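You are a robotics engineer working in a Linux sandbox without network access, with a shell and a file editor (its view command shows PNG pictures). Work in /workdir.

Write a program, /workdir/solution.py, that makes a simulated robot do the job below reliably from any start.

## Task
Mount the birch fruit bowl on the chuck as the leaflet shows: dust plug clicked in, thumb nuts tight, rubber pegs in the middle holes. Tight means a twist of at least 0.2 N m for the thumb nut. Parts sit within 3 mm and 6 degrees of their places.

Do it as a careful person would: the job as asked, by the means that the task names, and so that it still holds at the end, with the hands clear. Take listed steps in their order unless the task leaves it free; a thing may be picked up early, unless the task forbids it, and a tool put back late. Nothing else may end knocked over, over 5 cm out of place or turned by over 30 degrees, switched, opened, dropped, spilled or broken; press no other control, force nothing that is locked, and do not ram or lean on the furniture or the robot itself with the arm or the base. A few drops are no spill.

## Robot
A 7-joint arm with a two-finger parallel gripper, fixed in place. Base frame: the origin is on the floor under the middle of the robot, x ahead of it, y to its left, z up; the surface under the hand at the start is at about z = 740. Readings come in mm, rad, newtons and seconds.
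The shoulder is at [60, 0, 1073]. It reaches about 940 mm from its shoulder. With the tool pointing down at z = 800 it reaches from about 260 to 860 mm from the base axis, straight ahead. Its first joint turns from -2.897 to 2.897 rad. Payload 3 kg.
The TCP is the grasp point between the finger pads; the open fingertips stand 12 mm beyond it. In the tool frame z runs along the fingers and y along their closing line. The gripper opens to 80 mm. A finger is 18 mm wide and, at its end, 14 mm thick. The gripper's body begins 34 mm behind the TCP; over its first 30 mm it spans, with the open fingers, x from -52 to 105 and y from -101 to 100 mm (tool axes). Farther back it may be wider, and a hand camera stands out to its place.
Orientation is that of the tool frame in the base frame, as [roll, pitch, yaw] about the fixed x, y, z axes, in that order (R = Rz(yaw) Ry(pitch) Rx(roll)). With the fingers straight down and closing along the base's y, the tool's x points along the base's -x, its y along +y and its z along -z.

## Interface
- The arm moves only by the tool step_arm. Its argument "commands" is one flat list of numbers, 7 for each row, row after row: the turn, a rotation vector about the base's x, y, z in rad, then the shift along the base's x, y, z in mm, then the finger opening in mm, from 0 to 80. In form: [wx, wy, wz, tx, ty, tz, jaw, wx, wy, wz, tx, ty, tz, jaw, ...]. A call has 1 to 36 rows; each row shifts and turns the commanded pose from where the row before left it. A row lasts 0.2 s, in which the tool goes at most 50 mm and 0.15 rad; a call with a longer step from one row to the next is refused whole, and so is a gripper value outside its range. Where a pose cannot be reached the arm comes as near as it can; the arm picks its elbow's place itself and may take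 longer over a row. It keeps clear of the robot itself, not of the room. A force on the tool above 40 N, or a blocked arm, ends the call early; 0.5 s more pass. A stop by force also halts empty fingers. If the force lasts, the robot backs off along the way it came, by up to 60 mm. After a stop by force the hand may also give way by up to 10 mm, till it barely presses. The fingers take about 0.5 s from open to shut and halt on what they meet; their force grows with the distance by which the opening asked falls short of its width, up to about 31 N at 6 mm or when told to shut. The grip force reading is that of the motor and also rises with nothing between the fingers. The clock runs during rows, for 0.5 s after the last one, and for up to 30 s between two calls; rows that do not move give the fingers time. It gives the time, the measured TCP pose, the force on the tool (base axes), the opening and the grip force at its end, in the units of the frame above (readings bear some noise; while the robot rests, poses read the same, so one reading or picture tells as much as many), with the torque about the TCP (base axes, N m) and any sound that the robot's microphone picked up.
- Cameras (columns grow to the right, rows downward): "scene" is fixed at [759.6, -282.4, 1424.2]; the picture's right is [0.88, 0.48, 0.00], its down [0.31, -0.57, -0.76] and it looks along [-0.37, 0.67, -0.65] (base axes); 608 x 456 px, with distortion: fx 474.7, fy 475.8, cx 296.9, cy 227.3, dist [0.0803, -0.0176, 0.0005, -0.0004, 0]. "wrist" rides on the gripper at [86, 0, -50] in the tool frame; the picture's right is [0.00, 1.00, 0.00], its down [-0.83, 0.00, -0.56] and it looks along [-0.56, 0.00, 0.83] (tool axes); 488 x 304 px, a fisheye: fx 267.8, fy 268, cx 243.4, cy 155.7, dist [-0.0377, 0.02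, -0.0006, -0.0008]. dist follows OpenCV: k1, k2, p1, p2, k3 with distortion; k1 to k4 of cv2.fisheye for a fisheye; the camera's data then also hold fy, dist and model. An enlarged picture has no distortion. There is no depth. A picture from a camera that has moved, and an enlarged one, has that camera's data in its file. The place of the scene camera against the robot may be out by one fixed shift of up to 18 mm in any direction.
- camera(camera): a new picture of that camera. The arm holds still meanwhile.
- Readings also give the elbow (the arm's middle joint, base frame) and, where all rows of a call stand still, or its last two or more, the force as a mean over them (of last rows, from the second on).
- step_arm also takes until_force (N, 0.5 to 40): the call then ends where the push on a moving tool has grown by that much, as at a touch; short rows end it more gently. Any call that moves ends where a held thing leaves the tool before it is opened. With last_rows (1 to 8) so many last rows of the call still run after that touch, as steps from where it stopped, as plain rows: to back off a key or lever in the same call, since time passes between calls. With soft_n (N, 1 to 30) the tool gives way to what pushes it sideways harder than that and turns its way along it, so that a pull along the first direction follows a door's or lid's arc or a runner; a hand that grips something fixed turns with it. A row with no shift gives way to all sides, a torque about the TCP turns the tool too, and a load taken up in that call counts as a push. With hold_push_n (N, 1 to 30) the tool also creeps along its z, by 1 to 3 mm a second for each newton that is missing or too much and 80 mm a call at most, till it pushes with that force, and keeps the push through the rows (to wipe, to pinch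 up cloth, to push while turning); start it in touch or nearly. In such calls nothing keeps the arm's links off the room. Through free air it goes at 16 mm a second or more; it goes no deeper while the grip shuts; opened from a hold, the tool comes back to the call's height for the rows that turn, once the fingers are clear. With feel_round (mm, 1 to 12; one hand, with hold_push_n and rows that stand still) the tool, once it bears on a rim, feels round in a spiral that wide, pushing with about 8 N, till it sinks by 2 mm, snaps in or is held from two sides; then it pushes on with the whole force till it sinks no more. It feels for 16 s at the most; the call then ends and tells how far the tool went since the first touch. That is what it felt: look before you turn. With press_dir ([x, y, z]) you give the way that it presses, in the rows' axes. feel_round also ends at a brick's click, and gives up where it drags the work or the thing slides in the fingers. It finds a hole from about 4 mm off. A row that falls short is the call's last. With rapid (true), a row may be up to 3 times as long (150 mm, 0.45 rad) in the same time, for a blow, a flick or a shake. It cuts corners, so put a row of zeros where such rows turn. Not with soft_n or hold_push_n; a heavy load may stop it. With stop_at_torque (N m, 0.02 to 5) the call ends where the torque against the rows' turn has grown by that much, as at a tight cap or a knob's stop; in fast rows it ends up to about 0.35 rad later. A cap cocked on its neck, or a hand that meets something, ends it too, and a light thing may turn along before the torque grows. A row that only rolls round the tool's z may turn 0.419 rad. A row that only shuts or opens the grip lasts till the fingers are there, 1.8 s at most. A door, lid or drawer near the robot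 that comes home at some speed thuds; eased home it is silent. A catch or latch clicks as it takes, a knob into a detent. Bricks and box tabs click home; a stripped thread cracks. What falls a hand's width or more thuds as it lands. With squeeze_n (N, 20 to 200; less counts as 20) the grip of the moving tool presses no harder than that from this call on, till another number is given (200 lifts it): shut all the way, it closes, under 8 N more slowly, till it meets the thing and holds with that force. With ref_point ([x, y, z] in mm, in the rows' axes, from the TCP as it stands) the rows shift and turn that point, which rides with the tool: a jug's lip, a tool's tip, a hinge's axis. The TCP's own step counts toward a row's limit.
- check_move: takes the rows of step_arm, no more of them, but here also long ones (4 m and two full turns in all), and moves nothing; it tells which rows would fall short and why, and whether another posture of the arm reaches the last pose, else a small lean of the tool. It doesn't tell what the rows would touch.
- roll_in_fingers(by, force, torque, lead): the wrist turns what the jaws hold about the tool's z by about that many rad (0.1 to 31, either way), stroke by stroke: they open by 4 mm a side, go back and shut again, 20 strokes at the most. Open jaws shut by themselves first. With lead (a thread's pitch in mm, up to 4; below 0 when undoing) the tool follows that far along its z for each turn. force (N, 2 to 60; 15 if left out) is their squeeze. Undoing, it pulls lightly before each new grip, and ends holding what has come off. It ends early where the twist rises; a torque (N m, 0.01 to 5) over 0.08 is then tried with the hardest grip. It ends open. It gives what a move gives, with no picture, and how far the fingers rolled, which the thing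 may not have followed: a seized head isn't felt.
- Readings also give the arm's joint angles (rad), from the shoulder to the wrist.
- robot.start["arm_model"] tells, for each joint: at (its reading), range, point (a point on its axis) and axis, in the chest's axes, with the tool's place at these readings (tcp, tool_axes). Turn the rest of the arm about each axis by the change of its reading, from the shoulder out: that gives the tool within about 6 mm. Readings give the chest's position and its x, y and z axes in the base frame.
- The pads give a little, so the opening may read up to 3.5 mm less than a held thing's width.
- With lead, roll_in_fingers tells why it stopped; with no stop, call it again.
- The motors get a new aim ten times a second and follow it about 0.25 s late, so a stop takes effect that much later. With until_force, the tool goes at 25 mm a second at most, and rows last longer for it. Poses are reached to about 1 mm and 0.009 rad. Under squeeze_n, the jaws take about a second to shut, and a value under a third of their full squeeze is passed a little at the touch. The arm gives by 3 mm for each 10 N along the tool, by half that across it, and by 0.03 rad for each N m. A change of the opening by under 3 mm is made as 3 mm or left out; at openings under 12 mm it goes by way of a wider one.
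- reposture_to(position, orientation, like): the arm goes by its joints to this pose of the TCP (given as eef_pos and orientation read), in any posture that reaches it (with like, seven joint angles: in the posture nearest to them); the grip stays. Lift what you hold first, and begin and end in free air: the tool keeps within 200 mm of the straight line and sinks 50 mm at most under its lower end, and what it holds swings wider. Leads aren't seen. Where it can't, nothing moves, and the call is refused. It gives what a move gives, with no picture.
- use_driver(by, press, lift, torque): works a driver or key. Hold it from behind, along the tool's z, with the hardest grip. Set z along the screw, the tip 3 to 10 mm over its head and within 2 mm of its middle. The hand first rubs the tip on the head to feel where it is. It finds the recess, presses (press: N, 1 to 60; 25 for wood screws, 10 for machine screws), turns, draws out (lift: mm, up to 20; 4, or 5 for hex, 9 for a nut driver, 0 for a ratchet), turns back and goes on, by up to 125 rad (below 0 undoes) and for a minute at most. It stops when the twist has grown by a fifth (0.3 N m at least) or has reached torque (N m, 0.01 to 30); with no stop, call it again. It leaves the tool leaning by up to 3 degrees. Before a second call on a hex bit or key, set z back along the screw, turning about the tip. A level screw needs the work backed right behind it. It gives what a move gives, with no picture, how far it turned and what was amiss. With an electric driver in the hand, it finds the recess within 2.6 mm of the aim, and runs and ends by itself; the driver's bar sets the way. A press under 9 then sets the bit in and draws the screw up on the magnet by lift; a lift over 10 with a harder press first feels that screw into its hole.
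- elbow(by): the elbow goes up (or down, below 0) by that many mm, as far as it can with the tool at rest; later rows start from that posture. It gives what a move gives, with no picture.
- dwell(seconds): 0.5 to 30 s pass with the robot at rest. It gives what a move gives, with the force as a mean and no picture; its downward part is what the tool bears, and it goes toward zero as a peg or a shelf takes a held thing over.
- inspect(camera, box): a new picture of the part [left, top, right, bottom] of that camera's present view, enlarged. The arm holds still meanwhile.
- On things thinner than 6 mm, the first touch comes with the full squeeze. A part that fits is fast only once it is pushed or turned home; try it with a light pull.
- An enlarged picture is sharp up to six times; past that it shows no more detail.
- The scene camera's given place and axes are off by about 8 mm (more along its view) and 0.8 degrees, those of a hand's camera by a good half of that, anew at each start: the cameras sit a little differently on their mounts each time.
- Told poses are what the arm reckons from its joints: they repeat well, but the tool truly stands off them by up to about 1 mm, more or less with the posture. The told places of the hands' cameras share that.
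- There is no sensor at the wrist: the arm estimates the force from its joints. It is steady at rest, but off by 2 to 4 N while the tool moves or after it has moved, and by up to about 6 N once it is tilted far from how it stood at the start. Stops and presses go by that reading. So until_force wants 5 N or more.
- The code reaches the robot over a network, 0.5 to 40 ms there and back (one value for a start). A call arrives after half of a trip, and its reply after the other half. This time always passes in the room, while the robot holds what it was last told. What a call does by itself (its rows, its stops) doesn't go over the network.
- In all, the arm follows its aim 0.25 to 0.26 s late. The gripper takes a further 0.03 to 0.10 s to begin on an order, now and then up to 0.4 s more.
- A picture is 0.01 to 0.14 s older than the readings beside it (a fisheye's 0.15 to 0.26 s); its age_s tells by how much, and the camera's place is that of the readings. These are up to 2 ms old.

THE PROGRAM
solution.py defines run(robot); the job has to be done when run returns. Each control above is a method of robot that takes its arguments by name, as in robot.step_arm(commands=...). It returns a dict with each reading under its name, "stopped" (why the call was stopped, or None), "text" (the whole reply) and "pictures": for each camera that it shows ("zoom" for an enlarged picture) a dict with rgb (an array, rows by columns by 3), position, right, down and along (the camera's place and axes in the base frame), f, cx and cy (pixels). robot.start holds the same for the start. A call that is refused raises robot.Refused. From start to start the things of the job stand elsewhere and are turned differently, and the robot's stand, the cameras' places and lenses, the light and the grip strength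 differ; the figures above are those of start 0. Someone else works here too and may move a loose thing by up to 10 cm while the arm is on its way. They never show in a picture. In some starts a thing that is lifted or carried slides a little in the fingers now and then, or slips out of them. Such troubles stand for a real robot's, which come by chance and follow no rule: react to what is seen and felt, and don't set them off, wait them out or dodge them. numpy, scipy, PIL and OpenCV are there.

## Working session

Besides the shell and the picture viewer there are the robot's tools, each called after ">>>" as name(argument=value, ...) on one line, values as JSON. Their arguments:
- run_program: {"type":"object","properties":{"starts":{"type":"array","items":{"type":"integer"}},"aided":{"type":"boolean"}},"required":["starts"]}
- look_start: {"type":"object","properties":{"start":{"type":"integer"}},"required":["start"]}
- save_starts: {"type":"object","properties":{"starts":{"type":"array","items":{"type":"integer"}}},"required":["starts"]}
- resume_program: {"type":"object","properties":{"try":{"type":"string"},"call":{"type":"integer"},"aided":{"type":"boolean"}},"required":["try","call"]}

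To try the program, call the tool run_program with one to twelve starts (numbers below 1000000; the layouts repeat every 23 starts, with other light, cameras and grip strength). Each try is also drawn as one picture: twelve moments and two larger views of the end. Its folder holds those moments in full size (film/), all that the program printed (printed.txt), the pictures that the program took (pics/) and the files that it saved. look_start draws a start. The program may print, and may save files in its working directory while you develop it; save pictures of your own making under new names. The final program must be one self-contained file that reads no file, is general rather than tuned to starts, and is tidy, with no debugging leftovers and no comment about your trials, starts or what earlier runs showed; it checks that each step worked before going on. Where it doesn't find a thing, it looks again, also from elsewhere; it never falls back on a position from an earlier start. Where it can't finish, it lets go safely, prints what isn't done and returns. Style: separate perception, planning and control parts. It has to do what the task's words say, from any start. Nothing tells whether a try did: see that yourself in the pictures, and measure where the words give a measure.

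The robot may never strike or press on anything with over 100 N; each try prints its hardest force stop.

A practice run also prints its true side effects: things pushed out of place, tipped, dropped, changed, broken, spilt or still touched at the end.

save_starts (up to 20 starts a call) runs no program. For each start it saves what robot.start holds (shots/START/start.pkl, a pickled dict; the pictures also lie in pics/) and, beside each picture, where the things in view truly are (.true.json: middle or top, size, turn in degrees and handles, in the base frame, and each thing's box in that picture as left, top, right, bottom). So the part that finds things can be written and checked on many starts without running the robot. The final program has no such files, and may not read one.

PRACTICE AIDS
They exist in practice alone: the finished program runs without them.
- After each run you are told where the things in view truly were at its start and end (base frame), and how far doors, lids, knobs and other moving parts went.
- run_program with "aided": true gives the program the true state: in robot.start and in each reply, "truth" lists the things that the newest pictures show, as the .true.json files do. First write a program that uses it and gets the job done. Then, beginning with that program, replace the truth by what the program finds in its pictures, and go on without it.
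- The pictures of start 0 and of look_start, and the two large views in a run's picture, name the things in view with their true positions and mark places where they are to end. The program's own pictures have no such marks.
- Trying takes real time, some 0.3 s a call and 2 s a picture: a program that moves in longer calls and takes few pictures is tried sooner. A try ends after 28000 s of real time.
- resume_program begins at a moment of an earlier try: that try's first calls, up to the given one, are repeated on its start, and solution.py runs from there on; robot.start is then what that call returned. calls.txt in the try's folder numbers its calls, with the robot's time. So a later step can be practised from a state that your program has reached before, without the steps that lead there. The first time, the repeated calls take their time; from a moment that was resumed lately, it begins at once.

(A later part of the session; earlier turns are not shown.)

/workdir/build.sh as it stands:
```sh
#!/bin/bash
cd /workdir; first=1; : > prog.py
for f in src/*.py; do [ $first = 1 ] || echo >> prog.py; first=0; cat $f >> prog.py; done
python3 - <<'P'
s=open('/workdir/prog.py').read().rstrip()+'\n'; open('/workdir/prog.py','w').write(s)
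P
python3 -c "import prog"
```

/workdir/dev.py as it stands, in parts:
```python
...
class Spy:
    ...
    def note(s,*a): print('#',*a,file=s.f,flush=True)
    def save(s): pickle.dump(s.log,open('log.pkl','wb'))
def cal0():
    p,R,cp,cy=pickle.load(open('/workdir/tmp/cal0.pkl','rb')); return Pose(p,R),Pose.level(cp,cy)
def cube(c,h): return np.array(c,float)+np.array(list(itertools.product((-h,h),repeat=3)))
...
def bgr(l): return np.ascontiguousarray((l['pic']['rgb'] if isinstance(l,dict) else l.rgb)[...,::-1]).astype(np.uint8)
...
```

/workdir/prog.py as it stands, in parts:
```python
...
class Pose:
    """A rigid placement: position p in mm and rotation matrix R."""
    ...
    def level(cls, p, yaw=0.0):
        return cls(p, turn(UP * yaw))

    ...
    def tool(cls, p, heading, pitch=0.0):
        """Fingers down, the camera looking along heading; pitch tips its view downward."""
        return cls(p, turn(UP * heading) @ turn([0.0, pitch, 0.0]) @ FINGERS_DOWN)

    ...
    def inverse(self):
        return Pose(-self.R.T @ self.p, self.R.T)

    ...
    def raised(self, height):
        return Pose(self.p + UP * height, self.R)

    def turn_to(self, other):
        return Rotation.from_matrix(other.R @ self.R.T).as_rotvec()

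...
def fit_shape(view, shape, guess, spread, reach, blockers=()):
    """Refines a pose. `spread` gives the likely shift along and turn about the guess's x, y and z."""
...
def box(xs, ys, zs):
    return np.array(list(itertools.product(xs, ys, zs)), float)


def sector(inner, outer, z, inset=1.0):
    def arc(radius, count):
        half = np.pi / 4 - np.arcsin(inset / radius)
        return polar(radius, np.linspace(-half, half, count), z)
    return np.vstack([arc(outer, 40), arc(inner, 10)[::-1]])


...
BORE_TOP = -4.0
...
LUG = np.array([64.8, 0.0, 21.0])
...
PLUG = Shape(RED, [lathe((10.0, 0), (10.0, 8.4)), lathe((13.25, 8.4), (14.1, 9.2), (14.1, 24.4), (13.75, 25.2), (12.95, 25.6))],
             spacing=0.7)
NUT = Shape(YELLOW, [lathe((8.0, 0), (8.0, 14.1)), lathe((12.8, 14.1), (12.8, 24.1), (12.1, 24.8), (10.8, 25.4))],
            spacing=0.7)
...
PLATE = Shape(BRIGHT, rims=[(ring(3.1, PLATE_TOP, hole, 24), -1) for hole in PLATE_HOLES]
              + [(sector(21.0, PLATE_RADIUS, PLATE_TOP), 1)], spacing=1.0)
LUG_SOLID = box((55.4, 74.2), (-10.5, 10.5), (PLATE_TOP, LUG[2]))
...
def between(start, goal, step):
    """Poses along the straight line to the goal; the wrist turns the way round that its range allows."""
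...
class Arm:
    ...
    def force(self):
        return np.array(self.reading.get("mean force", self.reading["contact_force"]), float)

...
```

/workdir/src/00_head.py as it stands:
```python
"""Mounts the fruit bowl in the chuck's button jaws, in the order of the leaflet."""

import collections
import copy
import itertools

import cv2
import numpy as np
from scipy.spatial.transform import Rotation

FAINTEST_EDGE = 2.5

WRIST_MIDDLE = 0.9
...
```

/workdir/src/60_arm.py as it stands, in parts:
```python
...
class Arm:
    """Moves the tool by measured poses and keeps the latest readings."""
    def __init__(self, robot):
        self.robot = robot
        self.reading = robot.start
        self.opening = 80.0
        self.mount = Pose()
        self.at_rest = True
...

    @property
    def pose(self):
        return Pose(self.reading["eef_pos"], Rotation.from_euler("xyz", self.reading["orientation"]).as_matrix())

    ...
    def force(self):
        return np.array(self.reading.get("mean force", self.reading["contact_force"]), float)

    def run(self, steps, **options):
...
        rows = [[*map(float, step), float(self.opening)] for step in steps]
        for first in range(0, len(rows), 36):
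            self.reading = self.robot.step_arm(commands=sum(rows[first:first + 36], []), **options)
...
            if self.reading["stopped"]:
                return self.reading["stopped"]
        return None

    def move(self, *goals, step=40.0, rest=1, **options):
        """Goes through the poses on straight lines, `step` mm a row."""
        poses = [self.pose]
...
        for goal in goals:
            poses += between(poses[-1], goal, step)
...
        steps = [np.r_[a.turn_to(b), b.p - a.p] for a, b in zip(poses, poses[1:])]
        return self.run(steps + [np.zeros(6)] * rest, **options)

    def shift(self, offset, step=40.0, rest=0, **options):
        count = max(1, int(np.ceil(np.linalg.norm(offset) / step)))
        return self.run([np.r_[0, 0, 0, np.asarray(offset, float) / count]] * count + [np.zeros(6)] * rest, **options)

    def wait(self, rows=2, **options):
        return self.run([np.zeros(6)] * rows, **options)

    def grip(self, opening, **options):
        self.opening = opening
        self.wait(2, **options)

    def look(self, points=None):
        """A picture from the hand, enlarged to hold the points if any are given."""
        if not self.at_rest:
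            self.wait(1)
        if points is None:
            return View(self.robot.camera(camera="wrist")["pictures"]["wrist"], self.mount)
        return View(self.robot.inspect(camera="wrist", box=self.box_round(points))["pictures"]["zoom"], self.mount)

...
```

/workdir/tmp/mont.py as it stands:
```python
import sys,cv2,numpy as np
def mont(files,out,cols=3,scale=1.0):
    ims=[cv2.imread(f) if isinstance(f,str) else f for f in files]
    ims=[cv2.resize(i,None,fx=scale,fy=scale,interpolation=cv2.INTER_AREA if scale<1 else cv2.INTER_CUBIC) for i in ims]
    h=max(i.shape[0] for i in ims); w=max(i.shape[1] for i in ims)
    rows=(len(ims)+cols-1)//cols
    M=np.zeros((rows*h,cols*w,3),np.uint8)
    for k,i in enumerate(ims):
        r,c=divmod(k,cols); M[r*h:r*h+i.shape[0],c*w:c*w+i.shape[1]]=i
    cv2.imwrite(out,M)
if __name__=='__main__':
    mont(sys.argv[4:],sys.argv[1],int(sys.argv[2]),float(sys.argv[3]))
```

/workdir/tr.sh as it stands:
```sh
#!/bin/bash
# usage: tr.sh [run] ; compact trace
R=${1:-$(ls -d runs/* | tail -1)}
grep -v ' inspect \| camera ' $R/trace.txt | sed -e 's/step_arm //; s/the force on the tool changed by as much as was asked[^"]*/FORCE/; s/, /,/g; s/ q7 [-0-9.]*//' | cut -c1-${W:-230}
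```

View /workdir/tmp/a.png

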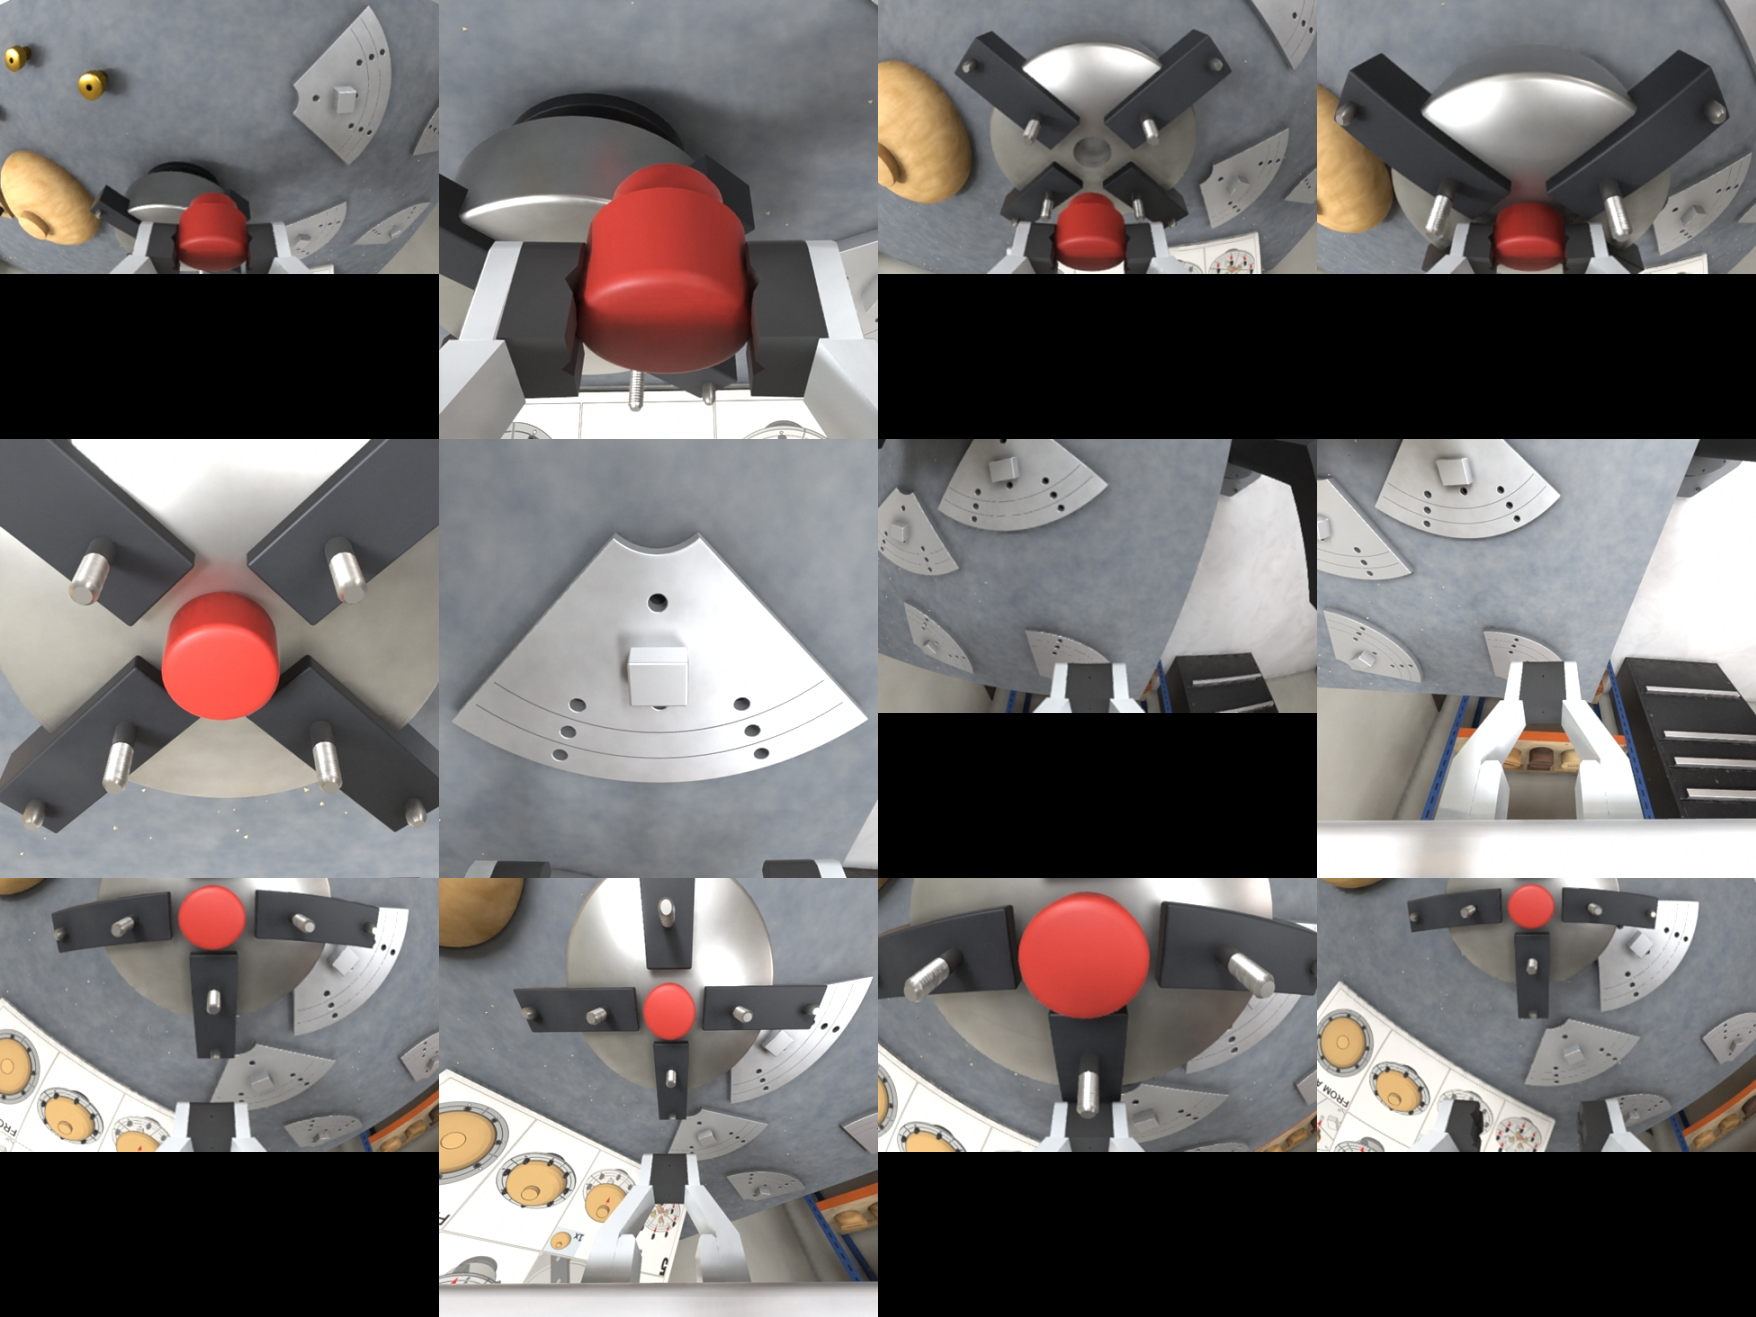

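```bash
cd /workdir
python3 - <<'E'
s=open('/workdir/src/60_arm.py').read()
a=s.index("    def run(self"); b=s.index("    def shift(")
s=s[:a]+'''    def run(self, steps, **options):
        """Runs rows of (turn, shift). Returns why they ended early, or None."""
        rows = [[*map(float, step), float(self.opening)] for step in steps]
        for first in range(0, len(rows), 36):
            self.reading = self.robot.step_arm(commands=sum(rows[first:first + 36], []), **options)
            self.at_rest = not np.any(rows[-1][:6])
            if "out of reach" in self.reading["text"]:
                return "out of reach"
            if self.reading["stopped"]:
                return self.reading["stopped"]
        return None

    def move(self, *goals, step=40.0, rest=1, **options):
        """Goes through the poses on straight lines, `step` mm a row."""
        poses = [self.pose]
        if np.linalg.norm(poses[0].turn_to(self.asked)) < WRIST_PLAY:
            poses = [Pose(poses[0].p, self.asked.R)]
        for goal in goals:
            poses += between(poses[-1], goal, step)
        self.asked = poses[-1]
        steps = [np.r_[a.turn_to(b), b.p - a.p] for a, b in zip(poses, poses[1:])]
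        return self.run(steps + [np.zeros(6)] * rest, **options)

'''+s[b:]
s=s.replace("        self.at_rest = True\n","        self.at_rest = True\n        self.asked = self.pose\n")
open('/workdir/src/60_arm.py','w').write(s)
E
echo "WRIST_PLAY = 0.013" >> src/00_head.py; ./build.sh
cat > solution.py <<'E'
import sys; sys.path.insert(0,'/workdir')
from dev import *
rad=np.radians
def down(a,g,hs):
    for h in hs: a.move(g.raised(h),step=8,rest=0)
def run(robot):
    s=Spy(robot); a=Arm(s); a.mount,C=cal0()
    try:
        s.tag='plug'; P=Pose((306,394,740)); h=rad(45); a.opening=50
        a.move(Pose.tool(P([0,0,85]),h))
        v=a.look(cube(P([0,0,13]),25)); f=fit_shape(v,PLUG,P,[5,5,0,0,0,0],4); s.note(f.pose.p,f.support); P=f.pose
        a.move(Pose.tool(P([0,0,45]),h),rest=0); a.move(Pose.tool(P([0,0,27]),h),step=10,until_force=8)
        a.grip(0); G=a.pose.inverse()@P; s.note('G',G.p)
        a.move(a.pose.raised(130)); v=a.look(cube(a.pose([0,0,13]),22)); f=fit_shape(v,PLUG,a.pose@G,[2,2,2,.05,.05,0],2); s.note('inhand',(a.pose.inverse()@f.pose).p,f.pose.lean,f.support)
        g=Pose.tool(C([0,0,BORE_TOP+27]),h); a.move(g.raised(50),rest=0); down(a,g,(20,10,3))
        a.shift((0,0,-14),step=1.5,until_force=10); a.grip(40); a.move(a.pose.raised(25)); a.grip(0); a.move(Pose.tool(C([0,0,30]),h))
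        a.shift((0,0,-14),step=1.5,until_force=6)
        for k in range(12):
            a.shift((0,0,-1.5),rest=2)
            if 'click' in a.reading['text'] or a.force[2]>33: break
        a.move(a.pose.raised(150))
        for k,(c,yaw,jaw) in enumerate((((80,637),-83,2),((245,802),-105,3))):
            s.tag='plate'; P=Pose.level((*c,740),rad(yaw))@Pose((-71,0,0)); h=P.yaw+np.pi; a.opening=45
            a.move(Pose.tool(P(LUG)+[0,0,160],h),Pose.tool(P(LUG)+[0,0,90],h))
            v=a.look(P(sector(21,127,8))); f=fit_shape(v,PLATE,P,[5,5,0,0,0,.1],3,[P(LUG_SOLID)]); s.note(f.pose.p,f.pose.yaw,f.support); P=f.pose; h=P.yaw+np.pi
            a.move(Pose.tool(P(LUG)+[0,0,20],h),rest=0); a.move(Pose.tool(P(LUG)+[0,0,.5],h),step=10,until_force=8)
            a.grip(0); G=a.pose.inverse()@P; s.note('G',G.p)
            a.move(a.pose.raised(30)); a.move(a.pose.raised(120)); s.tag='held plate'; a.look(); v=a.look(a.pose(box((-50,50),(-60,60),(13,))))
            f=fit_shape(v,PLATE,a.pose@G,[2,2,2,.05,.05,.05],2,[a.pose(box((-11,11),(-38,38),(-40,12))),(a.pose@G)(LUG_SOLID)]); G=a.pose.inverse()@f.pose; s.note('inhand',G.p,f.pose.lean,f.support)
            T=C@Pose.level((0,0,0),jaw*np.pi/2); g=T@G.inverse()
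            a.move(g.raised(70),g.raised(45)); s.tag='over stud'; a.look(a.pose(box((-50,80),(-60,60),(13,50))))
            down(a,g,(35,26)); a.shift((0,0,-32),step=1.5,until_force=6); a.wait(3); s.note('goal',g.p)
            a.shift((0,0,-2),rest=3)
            a.grip(40); a.move(a.pose.raised(100)); a.look()
    finally: s.save()
E
```

```text
(no output)
```

>>> run_program(starts=[0])

```text
start 0: the program ran to its end; ended at 79 s after 68 calls; force stops 0; side effects: none; picture: runs/008_start0/film.png
truly, at the start (base frame, mm): jaw plate middle [215.0, 478.0, 750.0], turned 142.0 degrees; jaw plate middle [372.0, 646.0, 750.0], turned 118.0 degrees; jaw plate middle [245.0, 802.0, 750.0], turned -105.0 degrees; jaw plate middle [80.0, 637.0, 750.0], turned -83.0 degrees; rubber peg middle [643.0, 127.0, 761.0], turned -45.0 degrees; rubber peg middle [676.0, 95.0, 761.0], turned -45.0 degrees; rubber peg middle [679.0, 163.0, 761.0], turned -45.0 degrees; rubber peg middle [711.0, 130.0, 761.0], turned -45.0 degrees; rubber peg middle [714.0, 198.0, 761.0], turned -45.0 degrees; rubber peg middle [747.0, 165.0, 761.0], turned -45.0 degrees; rubber peg middle [750.0, 233.0, 761.0], turned -45.0 degrees; rubber peg middle [782.0, 201.0, 761.0], turned -45.0 degrees; birch fruit bowl middle [607.0, 319.0, 772.0], turned -24.0 degrees; dust plug middle [306.0, 394.0, 753.0], turned -93.0 degrees; thumb nut middle [368.0, 302.0, 752.0], turned -28.0 degrees; thumb nut middle [405.0, 209.0, 752.0], turned -158.0 degrees
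truly, at the end (base frame, mm): jaw plate middle [215.0, 478.0, 750.0], turned 142.0 degrees; jaw plate middle [372.0, 646.0, 750.0], turned 118.0 degrees; jaw plate middle [245.0, 802.0, 750.0], turned -105.0 degrees; jaw plate middle [348.0, 452.0, 840.0], turned 176.0 degrees; rubber peg middle [643.0, 127.0, 761.0], turned -45.0 degrees; rubber peg middle [676.0, 95.0, 761.0], turned -45.0 degrees; rubber peg middle [679.0, 163.0, 761.0], turned -45.0 degrees; rubber peg middle [711.0, 130.0, 761.0], turned -45.0 degrees; rubber peg middle [714.0, 198.0, 761.0], turned -45.0 degrees; rubber peg middle [747.0, 165.0, 761.0], turned -45.0 degrees; rubber peg middle [750.0, 233.0, 761.0], turned -45.0 degrees; rubber peg middle [782.0, 201.0, 761.0], turned -45.0 degrees; birch fruit bowl middle [607.0, 319.0, 772.0], turned -24.0 degrees; dust plug middle [424.0, 453.0, 820.0], turned -93.0 degrees; thumb nut middle [368.0, 302.0, 752.0], turned -28.0 degrees; thumb nut middle [405.0, 209.0, 752.0], turned -158.0 degrees
```

```bash
cd /workdir; W=200 ./tr.sh | tail -n +4 | sed 's/mean force/mf/; s/ T \[[^]]*\]//';  R=$(ls -d runs/* | tail -1); python3 - $R <<'E'
from dev import *
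L=pickle.load(open(sys.argv[1]+'/log.pkl','rb'))
mont([bgr(l) for l in L[3:7]+L[9:]],'tmp/a.png',4,.8)
E
```

```text
4 3r d=[-0.4,-0.3,-18.5] j=50 {'until_force': 8} -> t 4.5 [306.2,394.1,767.0] [-3.139,-0.002,-2.36] F [-0.8,-1.9,0.0] w 50.2 0.1 
5 2r d=[0.0,0.0,0.0] j=0  -> t 5.6 [306.2,394.0,766.8] [-3.139,-0.002,-2.36] F [-1.1,-1.6,0.1] w 26.6 31.5 ['mf: [-1.01,-1.76,0.08]']
# G [-0.28  0.34 26.8 ]
6 5r d=[0.0,0.0,130.0] j=0  -> t 7.1 [305.2,394.1,896.2] [-3.139,-0.002,-2.36] F [-0.3,-0.2,1.4] w 26.6 31.4 
# inhand [-0.42  0.18 24.36] 0.022863870676795482 0.7684210526315789
8 4r d=[118.1,58.4,-1.2] j=0  -> t 8.4 [424.5,452.1,895.3] [-3.139,-0.004,-2.36] F [-1.4,-0.8,0.9] w 26.6 31.5 
9 4r d=[-1.2,0.4,-30.3] j=0  -> t 9.7 [422.5,452.9,864.8] [-3.138,-0.002,-2.358] F [-1.1,-0.2,1.2] w 26.6 30.5 
10 2r d=[0.8,-0.4,-9.8] j=0  -> t 10.6 [423.4,453.3,855.3] [-3.138,-0.001,-2.36] F [-1.0,-0.6,1.6] w 26.6 31.4 
11 1r d=[-0.1,-0.8,-7.3] j=0  -> t 11.3 [423.5,451.7,847.3] [-3.138,-0.001,-2.36] F [-0.7,0.2,1.7] w 26.6 31.0 
12 10r d=[0.0,0.0,-14.0] j=0 {'until_force': 10} -> t 13.8 [424.0,452.5,838.1] [-3.136,0.002,-2.36] F [-0.8,0.2,10.0] w 26.6 31.4 
13 2r d=[0.0,0.0,0.0] j=40  -> t 15.4 [424.1,452.5,838.1] [-3.138,-0.002,-2.36] F [-1.3,0.4,1.9] w 39.5 0.1 ['mf: [-1.27,0.59,2.0]']
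14 2r d=[0.0,0.0,25.0] j=40  -> t 16.3 [423.1,451.9,858.7] [-3.138,-0.002,-2.36] F [-1.4,0.4,1.3] w 39.5 0.1 
15 2r d=[0.0,0.0,0.0] j=0  -> t 17.4 [423.1,451.9,858.7] [-3.138,-0.002,-2.36] F [-1.4,0.4,1.4] w 0.0 24.1 ['mf: [-1.36,0.37,1.39]']
16 2r d=[0.2,0.6,-6.7] j=0  -> t 18.3 [423.7,452.2,851.8] [-3.138,-0.002,-2.36] F [-1.5,0.0,1.6] w 0.0 24.4 
17 10r d=[0.0,0.0,-14.0] j=0 {'until_force': 6} -> t 19.7 [423.8,452.5,851.4] [-3.138,-0.002,-2.36] F [-1.0,0.0,1.3] w 0.0 24.5 ["stopped in row 4: FORCE"]
18 3r d=[0.0,0.0,-1.5] j=0  -> t 20.8 [423.8,452.5,851.4] [-3.138,-0.002,-2.36] F [-1.5,-0.6,3.9] w 0.0 24.3 ['mf: [-1.45,-0.59,3.76]']
19 3r d=[0.0,0.0,-1.5] j=0  -> t 21.9 [423.8,452.5,851.4] [-3.138,-0.002,-2.36] F [-2.7,-1.9,8.1] w 0.0 24.1 ['mf: [-2.54,-1.89,8.16]']
20 3r d=[0.0,0.0,-1.5] j=0  -> t 23.0 [423.8,452.5,850.7] [-3.136,-0.002,-2.36] F [-3.1,-2.2,10.2] w 0.0 24.1 ['mf: [-3.12,-2.14,10.01]']
21 3r d=[0.0,0.0,-1.5] j=0  -> t 24.1 [423.8,452.6,850.2] [-3.136,-0.002,-2.36] F [-3.7,-2.6,12.3] w 0.0 24.5 ['mf: [-3.7,-2.58,12.17]']
22 3r d=[0.0,0.0,-1.5] j=0  -> t 25.2 [423.8,452.4,849.7] [-3.136,-0.002,-2.36] F [-3.6,-3.5,14.7] w 0.0 24.1 ['mf: [-3.64,-3.5,14.47]']
23 3r d=[0.0,0.0,-1.5] j=0  -> t 26.3 [423.8,452.4,849.2] [-3.136,-0.002,-2.36] F [-4.2,-4.5,16.7] w 0.0 23.8 ['mf: [-4.09,-4.36,16.71]']
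24 3r d=[0.0,0.0,-1.5] j=0  -> t 27.4 [423.7,452.6,846.8] [-3.136,-0.002,-2.36] F [-4.0,-4.0,14.8] w 0.0 24.2 ['mf: [-3.96,-3.9,14.75]']
25 3r d=[0.0,0.0,-1.5] j=0  -> t 28.5 [423.8,452.4,845.2] [-3.136,-0.002,-2.36] F [-4.2,-4.5,14.8] w 0.0 23.9 ['mf: [-4.19,-4.47,14.82]','heard: snap']
26 3r d=[0.0,0.0,-1.5] j=0  -> t 29.6 [423.8,452.3,845.0] [-3.138,0.0,-2.36] F [-4.8,-5.2,17.0] w 0.0 24.0 ['mf: [-4.75,-5.33,16.94]']
27 3r d=[0.0,0.0,-1.5] j=0  -> t 30.7 [423.9,452.3,845.0] [-3.138,0.0,-2.36] F [-5.9,-6.9,21.4] w 0.0 24.7 ['mf: [-5.91,-6.83,21.17]']
28 3r d=[0.0,0.0,-1.5] j=0  -> t 31.8 [423.9,452.2,844.9] [-3.138,0.0,-2.36] F [-6.5,-7.6,23.4] w 0.0 24.1 ['mf: [-6.56,-7.65,23.41]']
29 3r d=[0.0,0.0,-1.5] j=0  -> t 32.9 [423.9,452.2,844.9] [-3.14,0.002,-2.358] F [-7.7,-9.3,27.6] w 0.0 24.2 ['mf: [-7.69,-9.19,27.51]']
30 5r d=[0.0,0.0,150.0] j=0  -> t 34.4 [423.2,452.2,983.3] [-3.139,-0.002,-2.36] F [-1.6,-0.8,0.1] w 0.0 24.0 
31 13r d=[-344.0,191.0,-132.3] j=45  -> t 37.5 [79.6,643.4,851.0] [-3.138,0.002,-1.452] F [-2.2,-0.9,2.6] w 45.2 0.0 
# [ 70.67 707.73 740.  ] -1.4595532566286138 0.9560067681895094
33 2r d=[-1.7,-0.1,-70.0] j=45  -> t 38.4 [77.7,643.1,781.1] [-3.138,-0.003,-1.463] F [-2.3,-0.9,1.3] w 45.2 0.1 
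34 3r d=[0.2,0.2,-19.6] j=45 {'until_force': 8} -> t 39.9 [77.8,643.9,761.3] [-3.138,-0.003,-1.463] F [-1.1,-0.6,1.6] w 45.2 0.1 
35 2r d=[0.0,0.0,0.0] j=0  -> t 41.0 [77.8,643.8,761.3] [-3.14,-0.003,-1.463] F [-1.6,-0.8,1.6] w 21.7 30.8 ['mf: [-1.44,-0.74,1.76]']
# G [-64.39   0.24  21.11]
36 2r d=[0.0,0.0,30.0] j=0  -> t 41.9 [77.9,643.0,791.4] [-3.14,-0.003,-1.463] F [-1.4,-1.0,-1.5] w 21.7 31.6 
37 4r d=[0.0,0.0,120.0] j=0  -> t 43.2 [77.9,643.5,911.2] [-3.138,-0.003,-1.463] F [-0.8,-0.2,0.0] w 21.7 30.3 
# inhand [-64.5    0.38  20.85] 0.007185414145688824 0.9151670951156813
40 15r d=[280.9,-190.9,-23.5] j=0  -> t 46.9 [358.6,451.8,887.9] [-3.131,0.005,3.133] F [-0.4,0.0,-0.8] w 21.7 31.2 
42 2r d=[0.2,0.8,-10.2] j=0  -> t 47.8 [359.2,453.3,877.2] [-3.131,0.005,3.135] F [-1.1,-0.2,-1.3] w 21.7 31.3 
43 2r d=[-0.4,-0.7,-8.5] j=0  -> t 48.7 [359.2,453.2,869.4] [-3.133,0.005,3.133] F [-1.3,0.9,-2.1] w 21.7 30.5 
44 22r d=[0.0,0.0,-32.0] j=0 {'until_force': 6} -> t 50.3 [358.5,452.6,865.2] [-3.131,0.005,3.133] F [-1.5,0.3,-1.6] w 21.7 31.0 ["stopped in row 6: FORCE"]
45 3r d=[0.0,0.0,0.0] j=0  -> t 51.5 [358.5,452.7,865.3] [-3.131,0.005,3.133] F [-1.4,0.5,-2.0] w 21.7 31.2 ['mf: [-1.41,0.46,-2.08]']
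# goal [358.77 452.6  842.66]
46 4r d=[0.0,0.0,-2.0] j=0  -> t 52.8 [358.6,452.8,865.1] [-3.133,0.011,3.133] F [-1.4,0.7,2.4] w 21.7 31.4 ['mf: [-1.56,0.32,2.09]']
47 2r d=[0.0,0.0,0.0] j=40  -> t 54.3 [358.6,452.5,865.1] [-3.131,0.011,3.133] F [-1.6,0.6,0.0] w 39.9 0.2 ['mf: [-1.49,0.59,-0.09]']
48 4r d=[0.0,0.0,100.0] j=40  -> t 55.6 [358.6,452.2,963.3] [-3.131,0.011,3.133] F [-2.0,-1.3,1.3] w 39.9 0.1 
50 13r d=[-112.0,355.8,-112.3] j=45  -> t 58.6 [254.7,780.9,923.5] [-3.138,0.002,-1.934] F [-1.2,-1.4,0.7] w 44.8 0.1 ['out of reach,approached as far as the arm can: row 10 (row 
# [263.2  869.97 740.  ] -1.84916428062301 0.9695431472081218
52 4r d=[-9.3,26.8,-142.5] j=45  -> t 59.4 [252.6,783.2,899.7] [3.138,0.0,-1.92] F [-2.5,-0.1,-0.3] w 44.8 0.2 ['out of reach,approached as far as the arm can: row 1 (row 1: the ar
53 16r d=[-7.2,24.5,-138.2] j=45 {'until_force': 8} -> t 60.9 [251.2,783.9,881.6] [3.138,0.0,-1.909] F [-2.3,-0.8,1.5] w 44.8 0.1 ['out of reach,approached as far as the arm can: ro
54 2r d=[0.0,0.0,0.0] j=0  -> t 62.0 [251.0,783.9,882.1] [3.141,0.002,-1.909] F [-2.2,-0.1,0.4] w 0.0 24.2 ['mf: [-2.24,-0.32,0.85]']
# G [-84.96  16.96 142.28]
55 2r d=[0.0,0.0,30.0] j=0  -> t 63.0 [250.8,782.8,912.1] [-3.14,0.003,-1.909] F [-1.9,-0.8,1.3] w 0.0 24.5 
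56 4r d=[0.0,0.0,120.0] j=0  -> t 63.9 [251.0,782.2,931.3] [3.141,0.003,-1.909] F [-1.1,-0.3,1.8] w 0.0 24.1 ['out of reach,approached as far as the arm can: row 1 (row 1: the arm i
# inhand [-84.77  18.41 142.26] 0.03263308731669976 0.02707275803722504
59 14r d=[188.6,-416.9,76.7] j=0  -> t 67.8 [439.4,365.8,1008.3] [3.107,0.009,-1.653] F [-3.2,-0.5,0.8] w 0.0 24.0 
61 2r d=[0.2,-0.5,-10.3] j=0  -> t 68.7 [439.5,365.7,998.0] [3.107,0.009,-1.653] F [-2.3,-0.4,1.0] w 0.0 24.4 
62 2r d=[0.1,-0.4,-9.0] j=0  -> t 69.6 [439.8,365.2,989.2] [3.107,0.009,-1.653] F [-2.2,-0.3,0.4] w 0.0 23.7 
63 22r d=[0.0,0.0,-32.0] j=0 {'until_force': 6} -> t 74.5 [439.2,365.2,956.1] [3.107,0.009,-1.653] F [-1.9,-0.3,1.3] w 0.0 24.2 
64 3r d=[0.0,0.0,0.0] j=0  -> t 75.6 [439.2,365.2,956.2] [3.107,0.009,-1.653] F [-1.9,-0.4,1.3] w 0.0 24.4 ['mf: [-1.85,-0.37,1.3]']
# goal [439.58 365.31 963.04]
65 4r d=[0.0,0.0,-2.0] j=0  -> t 76.9 [439.4,365.3,954.1] [3.107,0.009,-1.653] F [-1.5,-1.0,1.6] w 0.0 24.2 ['mf: [-1.46,-0.9,1.54]']
66 2r d=[0.0,0.0,0.0] j=40  -> t 78.0 [439.4,365.3,954.1] [3.107,0.009,-1.653] F [-1.6,-1.0,1.5] w 39.9 0.1 ['mf: [-1.51,-0.91,1.56]']
67 4r d=[0.0,0.0,100.0] j=40  -> t 79.3 [439.1,364.4,1054.0] [3.107,0.009,-1.653] F [-2.0,-1.3,0.7] w 39.9 0.0 
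```

View /workdir/tmp/a.png

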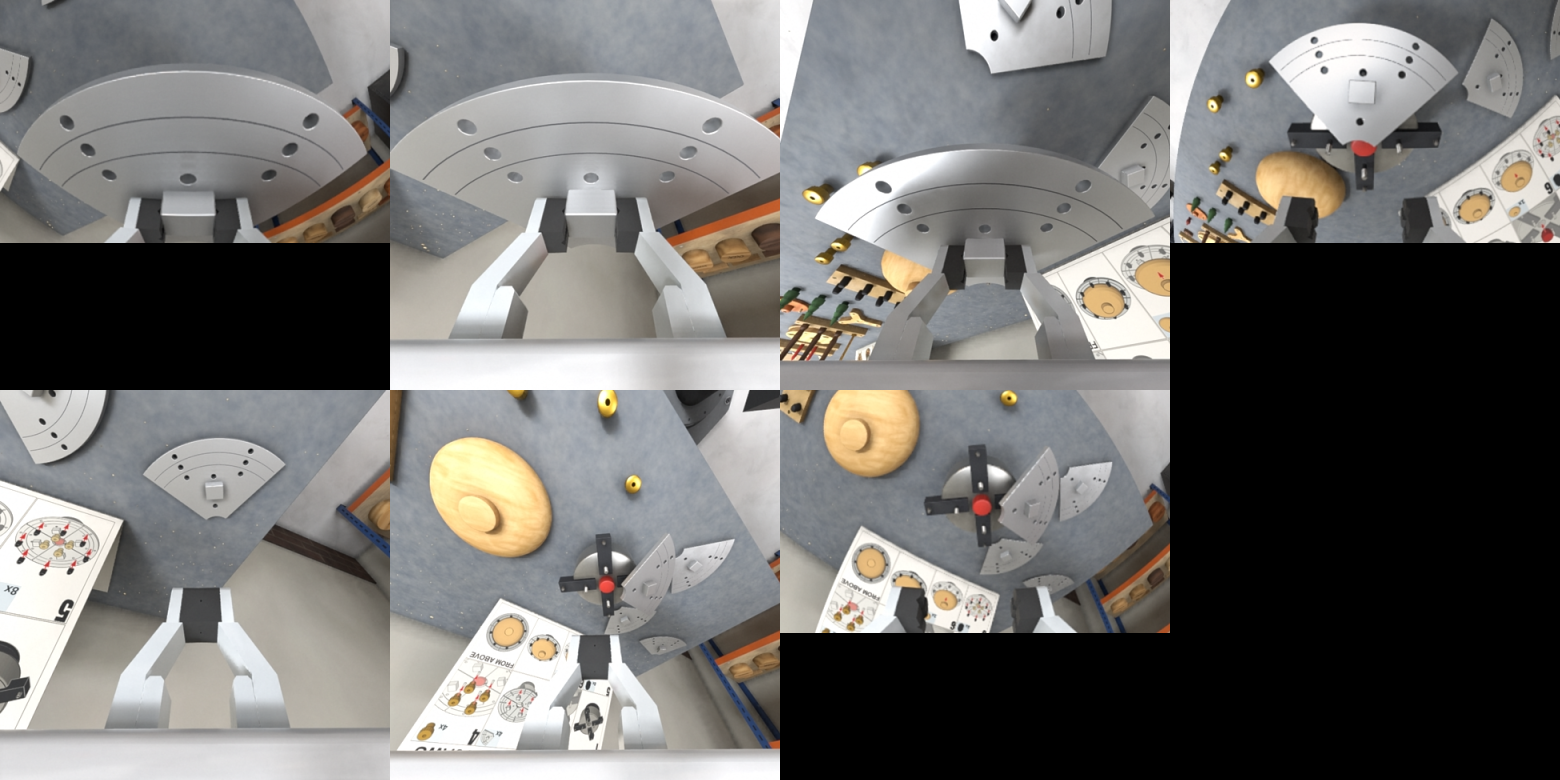

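```bash
cd /workdir
grep -n "^4[2-5] " runs/008_start0/calls.txt; cat > solution.py <<'E'
import sys; sys.path.insert(0,'/workdir')
from dev import *
def run(robot):
    s=Spy(robot); a=Arm(s); a.opening=0
    try:
        print(s.check_move(commands=[0,0,0,0,0,20,0, 0,0,0,700,0,0,0]))
        print(s.check_move(commands=[0,0,0,0,0,20,0, 0,0,0,100,0,0,0]))
        print(s.check_move(commands=[0,0,0,0,0,20,0, 0,0,-2.5,0,0,0,0]))
        a.shift((0,0,-3),step=1.5,until_force=6)
        a.wait(3,hold_push_n=8,feel_round=3); a.wait(3)
        a.wait(3,hold_push_n=8,feel_round=3); a.wait(3)
    finally: s.save()
E
```

```text
42:42 47.8 s step_arm
43:43 48.7 s step_arm
44:44 50.3 s step_arm
45:45 51.5 s step_arm
```

>>> resume_program(try="008_start0", call=43)

```text
start 0: the program ran to its end; ended at 74 s after 8 calls; force stops 0; side effects: jaw plate is still touched; picture: runs/009_start0/film.png
truly, at the start (base frame, mm): jaw plate middle [215.0, 478.0, 750.0], turned 142.0 degrees; jaw plate middle [372.0, 646.0, 750.0], turned 118.0 degrees; jaw plate middle [245.0, 802.0, 750.0], turned -105.0 degrees; jaw plate middle [80.0, 637.0, 750.0], turned -83.0 degrees; rubber peg middle [643.0, 127.0, 761.0], turned -45.0 degrees; rubber peg middle [676.0, 95.0, 761.0], turned -45.0 degrees; rubber peg middle [679.0, 163.0, 761.0], turned -45.0 degrees; rubber peg middle [711.0, 130.0, 761.0], turned -45.0 degrees; rubber peg middle [714.0, 198.0, 761.0], turned -45.0 degrees; rubber peg middle [747.0, 165.0, 761.0], turned -45.0 degrees; rubber peg middle [750.0, 233.0, 761.0], turned -45.0 degrees; rubber peg middle [782.0, 201.0, 761.0], turned -45.0 degrees; birch fruit bowl middle [607.0, 319.0, 772.0], turned -24.0 degrees; dust plug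 middle [306.0, 394.0, 753.0], turned -93.0 degrees; thumb nut middle [368.0, 302.0, 752.0], turned -28.0 degrees; thumb nut middle [405.0, 209.0, 752.0], turned -158.0 degrees
truly, at the end (base frame, mm): jaw plate middle [215.0, 478.0, 750.0], turned 142.0 degrees; jaw plate middle [372.0, 646.0, 750.0], turned 118.0 degrees; jaw plate middle [245.0, 802.0, 750.0], turned -105.0 degrees; jaw plate middle [353.0, 452.0, 833.0], turned -179.0 degrees; rubber peg middle [643.0, 127.0, 761.0], turned -45.0 degrees; rubber peg middle [676.0, 95.0, 761.0], turned -45.0 degrees; rubber peg middle [679.0, 163.0, 761.0], turned -45.0 degrees; rubber peg middle [711.0, 130.0, 761.0], turned -45.0 degrees; rubber peg middle [714.0, 198.0, 761.0], turned -45.0 degrees; rubber peg middle [747.0, 165.0, 761.0], turned -45.0 degrees; rubber peg middle [750.0, 233.0, 761.0], turned -45.0 degrees; rubber peg middle [782.0, 201.0, 761.0], turned -45.0 degrees; birch fruit bowl middle [607.0, 319.0, 772.0], turned -24.0 degrees; dust plug middle [424.0, 453.0, 820.0], turned -93.0 degrees; thumb nut middle [368.0, 302.0, 752.0], turned -28.0 degrees; thumb nut middle [405.0, 209.0, 752.0], turned -158.0 degrees
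{'stopped': None, 'text': 'would fall short: row 2 (row 2: the arm is stretched; short by 331.0 mm and 0.0 rad; no clear posture reaches the last pose from here)', 'would fall short': 'row 2 (row 2: the arm is stretched; short by 331.0 mm and 0.0 rad; no clear posture reaches the last pose from here)', 'pictures': {}}
{'stopped': None, 'text': 'every row is in reach', 'every row is in reach': '', 'pictures': {}}
{'stopped': None, 'text': "would fall short: row 2 (row 2: the arm would meet the robot's body; short by 0.0 mm and 0.663 rad; another posture of the arm reaches the last pose)", 'would fall short': "row 2 (row 2: the arm would meet the robot's body; short by 0.0 mm and 0.663 rad; another posture of the arm reaches the last pose)", 'pictures': {}}
```

```bash
cd /workdir; W=600 ./tr.sh | sed 's/mean force/mf/'; cut -c1-300 $(ls -d runs/* | tail -1)/printed.txt
```

```text
1 check_move would fall short: row 2 (row 2: the arm is stretched; short by 331.0 mm and 0.0 rad; no clear posture reaches the last pose from here)
2 check_move every row is in reach
3 check_move would fall short: row 2 (row 2: the arm would meet the robot's body; short by 0.0 mm and 0.663 rad; another posture of the arm reaches the last pose)
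4 2r d=[0.0,0.0,-3.0] j=0 {'until_force': 6} -> t 49.6 [359.1,452.9,866.3] [-3.131,0.005,3.133] F [-1.8,0.8,-1.6] T [-0.14,-0.32,0.02] w 21.7 31.4 
5 3r d=[0.0,0.0,0.0] j=0 {'hold_push_n': 8,'feel_round': 3} -> t 54.7 [360.2,452.5,843.4] [-3.135,-0.016,-3.138] F [-2.0,-0.8,-0.9] T [0.17,-0.34,0.06] w 21.7 31.3 ['mf: [-1.46,-0.74,3.97]','the tool went since the first touch: [1.8,-0.5,-21.0]','stopped in row 3: it sank and bears again,or is held from two sides; the commanded pose is now the measured one']
6 3r d=[0.0,0.0,0.0] j=0  -> t 55.8 [360.2,452.5,843.5] [-3.135,-0.016,-3.138] F [-2.8,-1.6,-0.4] T [0.13,-0.35,0.07] w 21.7 30.8 ['mf: [-2.51,-1.57,-0.47]']
7 3r d=[0.0,0.0,0.0] j=0 {'hold_push_n': 8,'feel_round': 3} -> t 72.9 [360.3,452.5,843.1] [-3.14,-0.022,-3.127] F [-1.9,-3.5,10.2] T [-0.25,-0.28,-0.24] w 21.7 31.4 ['mf: [-1.67,-0.59,6.41]','the tool went since the first touch: [-0.1,-0.2,-0.1]']
8 3r d=[0.0,0.0,0.0] j=0  -> t 74.0 [360.4,452.5,843.1] [3.142,-0.021,-3.126] F [-2.0,-3.0,9.7] T [-0.21,-0.53,-0.11] w 21.7 31.1 ['mf: [-1.94,-3.94,10.32]']
{'stopped': None, 'text': 'would fall short: row 2 (row 2: the arm is stretched; short by 331.0 mm and 0.0 rad; no clear posture reaches the last pose from here)', 'would fall short': 'row 2 (row 2: the arm is stretched; short by 331.0 mm and 0.0 rad; no clear posture reaches the last pose from here
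{'stopped': None, 'text': 'every row is in reach', 'every row is in reach': '', 'pictures': {}}
{'stopped': None, 'text': "would fall short: row 2 (row 2: the arm would meet the robot's body; short by 0.0 mm and 0.663 rad; another posture of the arm reaches the last pose)", 'would fall short': "row 2 (row 2: the arm would meet the robot's body; short by 0.0 mm and 0.663 rad; another posture of
```

```bash
cd /workdir; tail -3 runs/009_start0/calls.txt; cat > solution.py <<'E'
import sys; sys.path.insert(0,'/workdir')
from dev import *
rad=np.radians
def down(a,g,hs):
    for h in hs: a.move(g.raised(h),step=8,rest=0)
def run(robot):
    s=Spy(robot); a=Arm(s); a.mount,C=cal0(); a.opening=0
    try:
        a.grip(40); a.move(a.pose.raised(100)); 
        T=C@Pose.level((0,0,0),np.pi)
        s.tag='nut'; P=Pose((368,302,740)); h=rad(45); a.opening=45
        a.move(Pose.tool(P([0,0,200]),h),Pose.tool(P([0,0,85]),h))
        v=a.look(cube(P([0,0,13]),25)); f=fit_shape(v,NUT,P,[5,5,0,0,0,0],4); s.note(f.pose.p,f.support); P=f.pose
        a.move(Pose.tool(P([0,0,45]),h),rest=0); a.move(Pose.tool(P([0,0,27]),h),step=10,until_force=8)
        a.grip(0); G=a.pose.inverse()@P; s.note('G',G.p)
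        a.move(a.pose.raised(150)); 
        g=Pose.tool(T([38,0,23+27]),h); a.move(g.raised(40),g.raised(15)); s.tag='held nut'
        v=a.look(cube(a.pose([0,0,25]),22)); f=fit_shape(v,NUT,a.pose@G,[2,2,2,.05,.05,0],2); s.note('inhand',(a.pose.inverse()@f.pose).p,f.pose.lean,f.support)
        down(a,g,(8,3)); a.shift((0,0,-20),step=1.5,until_force=7); a.wait(3); a.look(cube(a.pose([0,0,20]),22))
        a.wait(3,hold_push_n=6,feel_round=3); a.look(cube(a.pose([0,0,20]),22))
        for k in range(4):
            a.reading=s.roll_in_fingers(by=31,force=15,torque=0.3,lead=1.0); print(a.reading['text'])
            a.look(cube(a.pose([0,0,20]),22))
            if 'no stop' not in a.reading['text'] and k>0: break
    finally: s.save()
E
```

```text
49 55.8 s step_arm
50 72.9 s step_arm
51 74.0 s step_arm
```

>>> resume_program(try="009_start0", call=49)

```text
start 0: the program crashed; ended at 61 s after 3 calls; force stops 0; side effects: none; picture: runs/010_start0/film.png
truly, at the start (base frame, mm): jaw plate middle [215.0, 478.0, 750.0], turned 142.0 degrees; jaw plate middle [372.0, 646.0, 750.0], turned 118.0 degrees; jaw plate middle [245.0, 802.0, 750.0], turned -105.0 degrees; jaw plate middle [80.0, 637.0, 750.0], turned -83.0 degrees; rubber peg middle [643.0, 127.0, 761.0], turned -45.0 degrees; rubber peg middle [676.0, 95.0, 761.0], turned -45.0 degrees; rubber peg middle [679.0, 163.0, 761.0], turned -45.0 degrees; rubber peg middle [711.0, 130.0, 761.0], turned -45.0 degrees; rubber peg middle [714.0, 198.0, 761.0], turned -45.0 degrees; rubber peg middle [747.0, 165.0, 761.0], turned -45.0 degrees; rubber peg middle [750.0, 233.0, 761.0], turned -45.0 degrees; rubber peg middle [782.0, 201.0, 761.0], turned -45.0 degrees; birch fruit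 bowl middle [607.0, 319.0, 772.0], turned -24.0 degrees; dust plug middle [306.0, 394.0, 753.0], turned -93.0 degrees; thumb nut middle [368.0, 302.0, 752.0], turned -28.0 degrees; thumb nut middle [405.0, 209.0, 752.0], turned -158.0 degrees
truly, at the end (base frame, mm): jaw plate middle [215.0, 478.0, 750.0], turned 142.0 degrees; jaw plate middle [372.0, 646.0, 750.0], turned 118.0 degrees; jaw plate middle [245.0, 802.0, 750.0], turned -105.0 degrees; jaw plate middle [353.0, 453.0, 832.0], turned -180.0 degrees; rubber peg middle [643.0, 127.0, 761.0], turned -45.0 degrees; rubber peg middle [676.0, 95.0, 761.0], turned -45.0 degrees; rubber peg middle [679.0, 163.0, 761.0], turned -45.0 degrees; rubber peg middle [711.0, 130.0, 761.0], turned -45.0 degrees; rubber peg middle [714.0, 198.0, 761.0], turned -45.0 degrees; rubber peg middle [747.0, 165.0, 761.0], turned -45.0 degrees; rubber peg middle [750.0, 233.0, 761.0], turned -45.0 degrees; rubber peg middle [782.0, 201.0, 761.0], turned -45.0 degrees; birch fruit bowl middle [607.0, 319.0, 772.0], turned -24.0 degrees; dust plug middle [424.0, 453.0, 820.0], turned -93.0 degrees; thumb nut middle [368.0, 302.0, 752.0], turned -28.0 degrees; thumb nut middle [405.0, 209.0, 752.0], turned -158.0 degrees
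Traceback (most recent call last):
  File "solution.py", line 13, in run
    v=a.look(cube(P([0,0,13]),25)); f=fit_shape(v,NUT,P,[5,5,0,0,0,0],4); s.note(f.pose.p,f.support); P=f.pose
  File "/workdir/prog.py", line 442, in look
    return View(self.robot.inspect(camera="wrist", box=self.box_round(points))["pictures"]["zoom"], self.mount)
                                                       ~~~~~~~~~~~~~~^^^^^^^^
  File "/workdir/prog.py", line 445, in box_round
    view = self.preview()
  File "/workdir/prog.py", line 454, in preview
    view = View(self.robot.start["pictures"]["wrist"])
                ~~~~~~~~~~~~~~~~~~~~~~~~~~~~^^^^^^^^^
KeyError: 'wrist'
```

```bash
cd /workdir; W=600 ./tr.sh | sed 's/mean force/mf/'; R=$(ls -d runs/* | tail -1); python3 - $R <<'E'
from dev import *
L=pickle.load(open(sys.argv[1]+'/log.pkl','rb'))
mont([bgr(l) for l in L[1:]],'tmp/a.png',4,.8)
E
```

```text
1 2r d=[0.0,0.0,0.0] j=40  -> t 56.9 [360.4,452.5,843.8] [-3.135,-0.014,-3.138] F [-3.3,-1.7,2.0] T [0.12,-0.38,0.05] w 39.9 0.1 ['mf: [-3.17,-1.61,1.45]']
2 4r d=[0.0,0.0,100.0] j=40  -> t 58.2 [360.2,451.8,943.3] [-3.135,-0.016,-3.138] F [0.2,-1.5,0.5] T [0.11,0.02,-0.02] w 39.9 0.2 
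3 10r d=[7.8,-149.8,-118.3] j=45  -> t 60.7 [367.6,302.1,825.7] [-3.142,0.0,-2.356] F [-2.4,-0.4,1.6] T [0.11,-0.33,-0.01] w 44.8 0.1 Traceback (most recent call last):
  File "<stdin>", line 3, in <module>
  File "/workdir/tmp/mont.py", line 5, in mont
    h=max(i.shape[0] for i in ims); w=max(i.shape[1] for i in ims)
ValueError: max() iterable argument is empty
```

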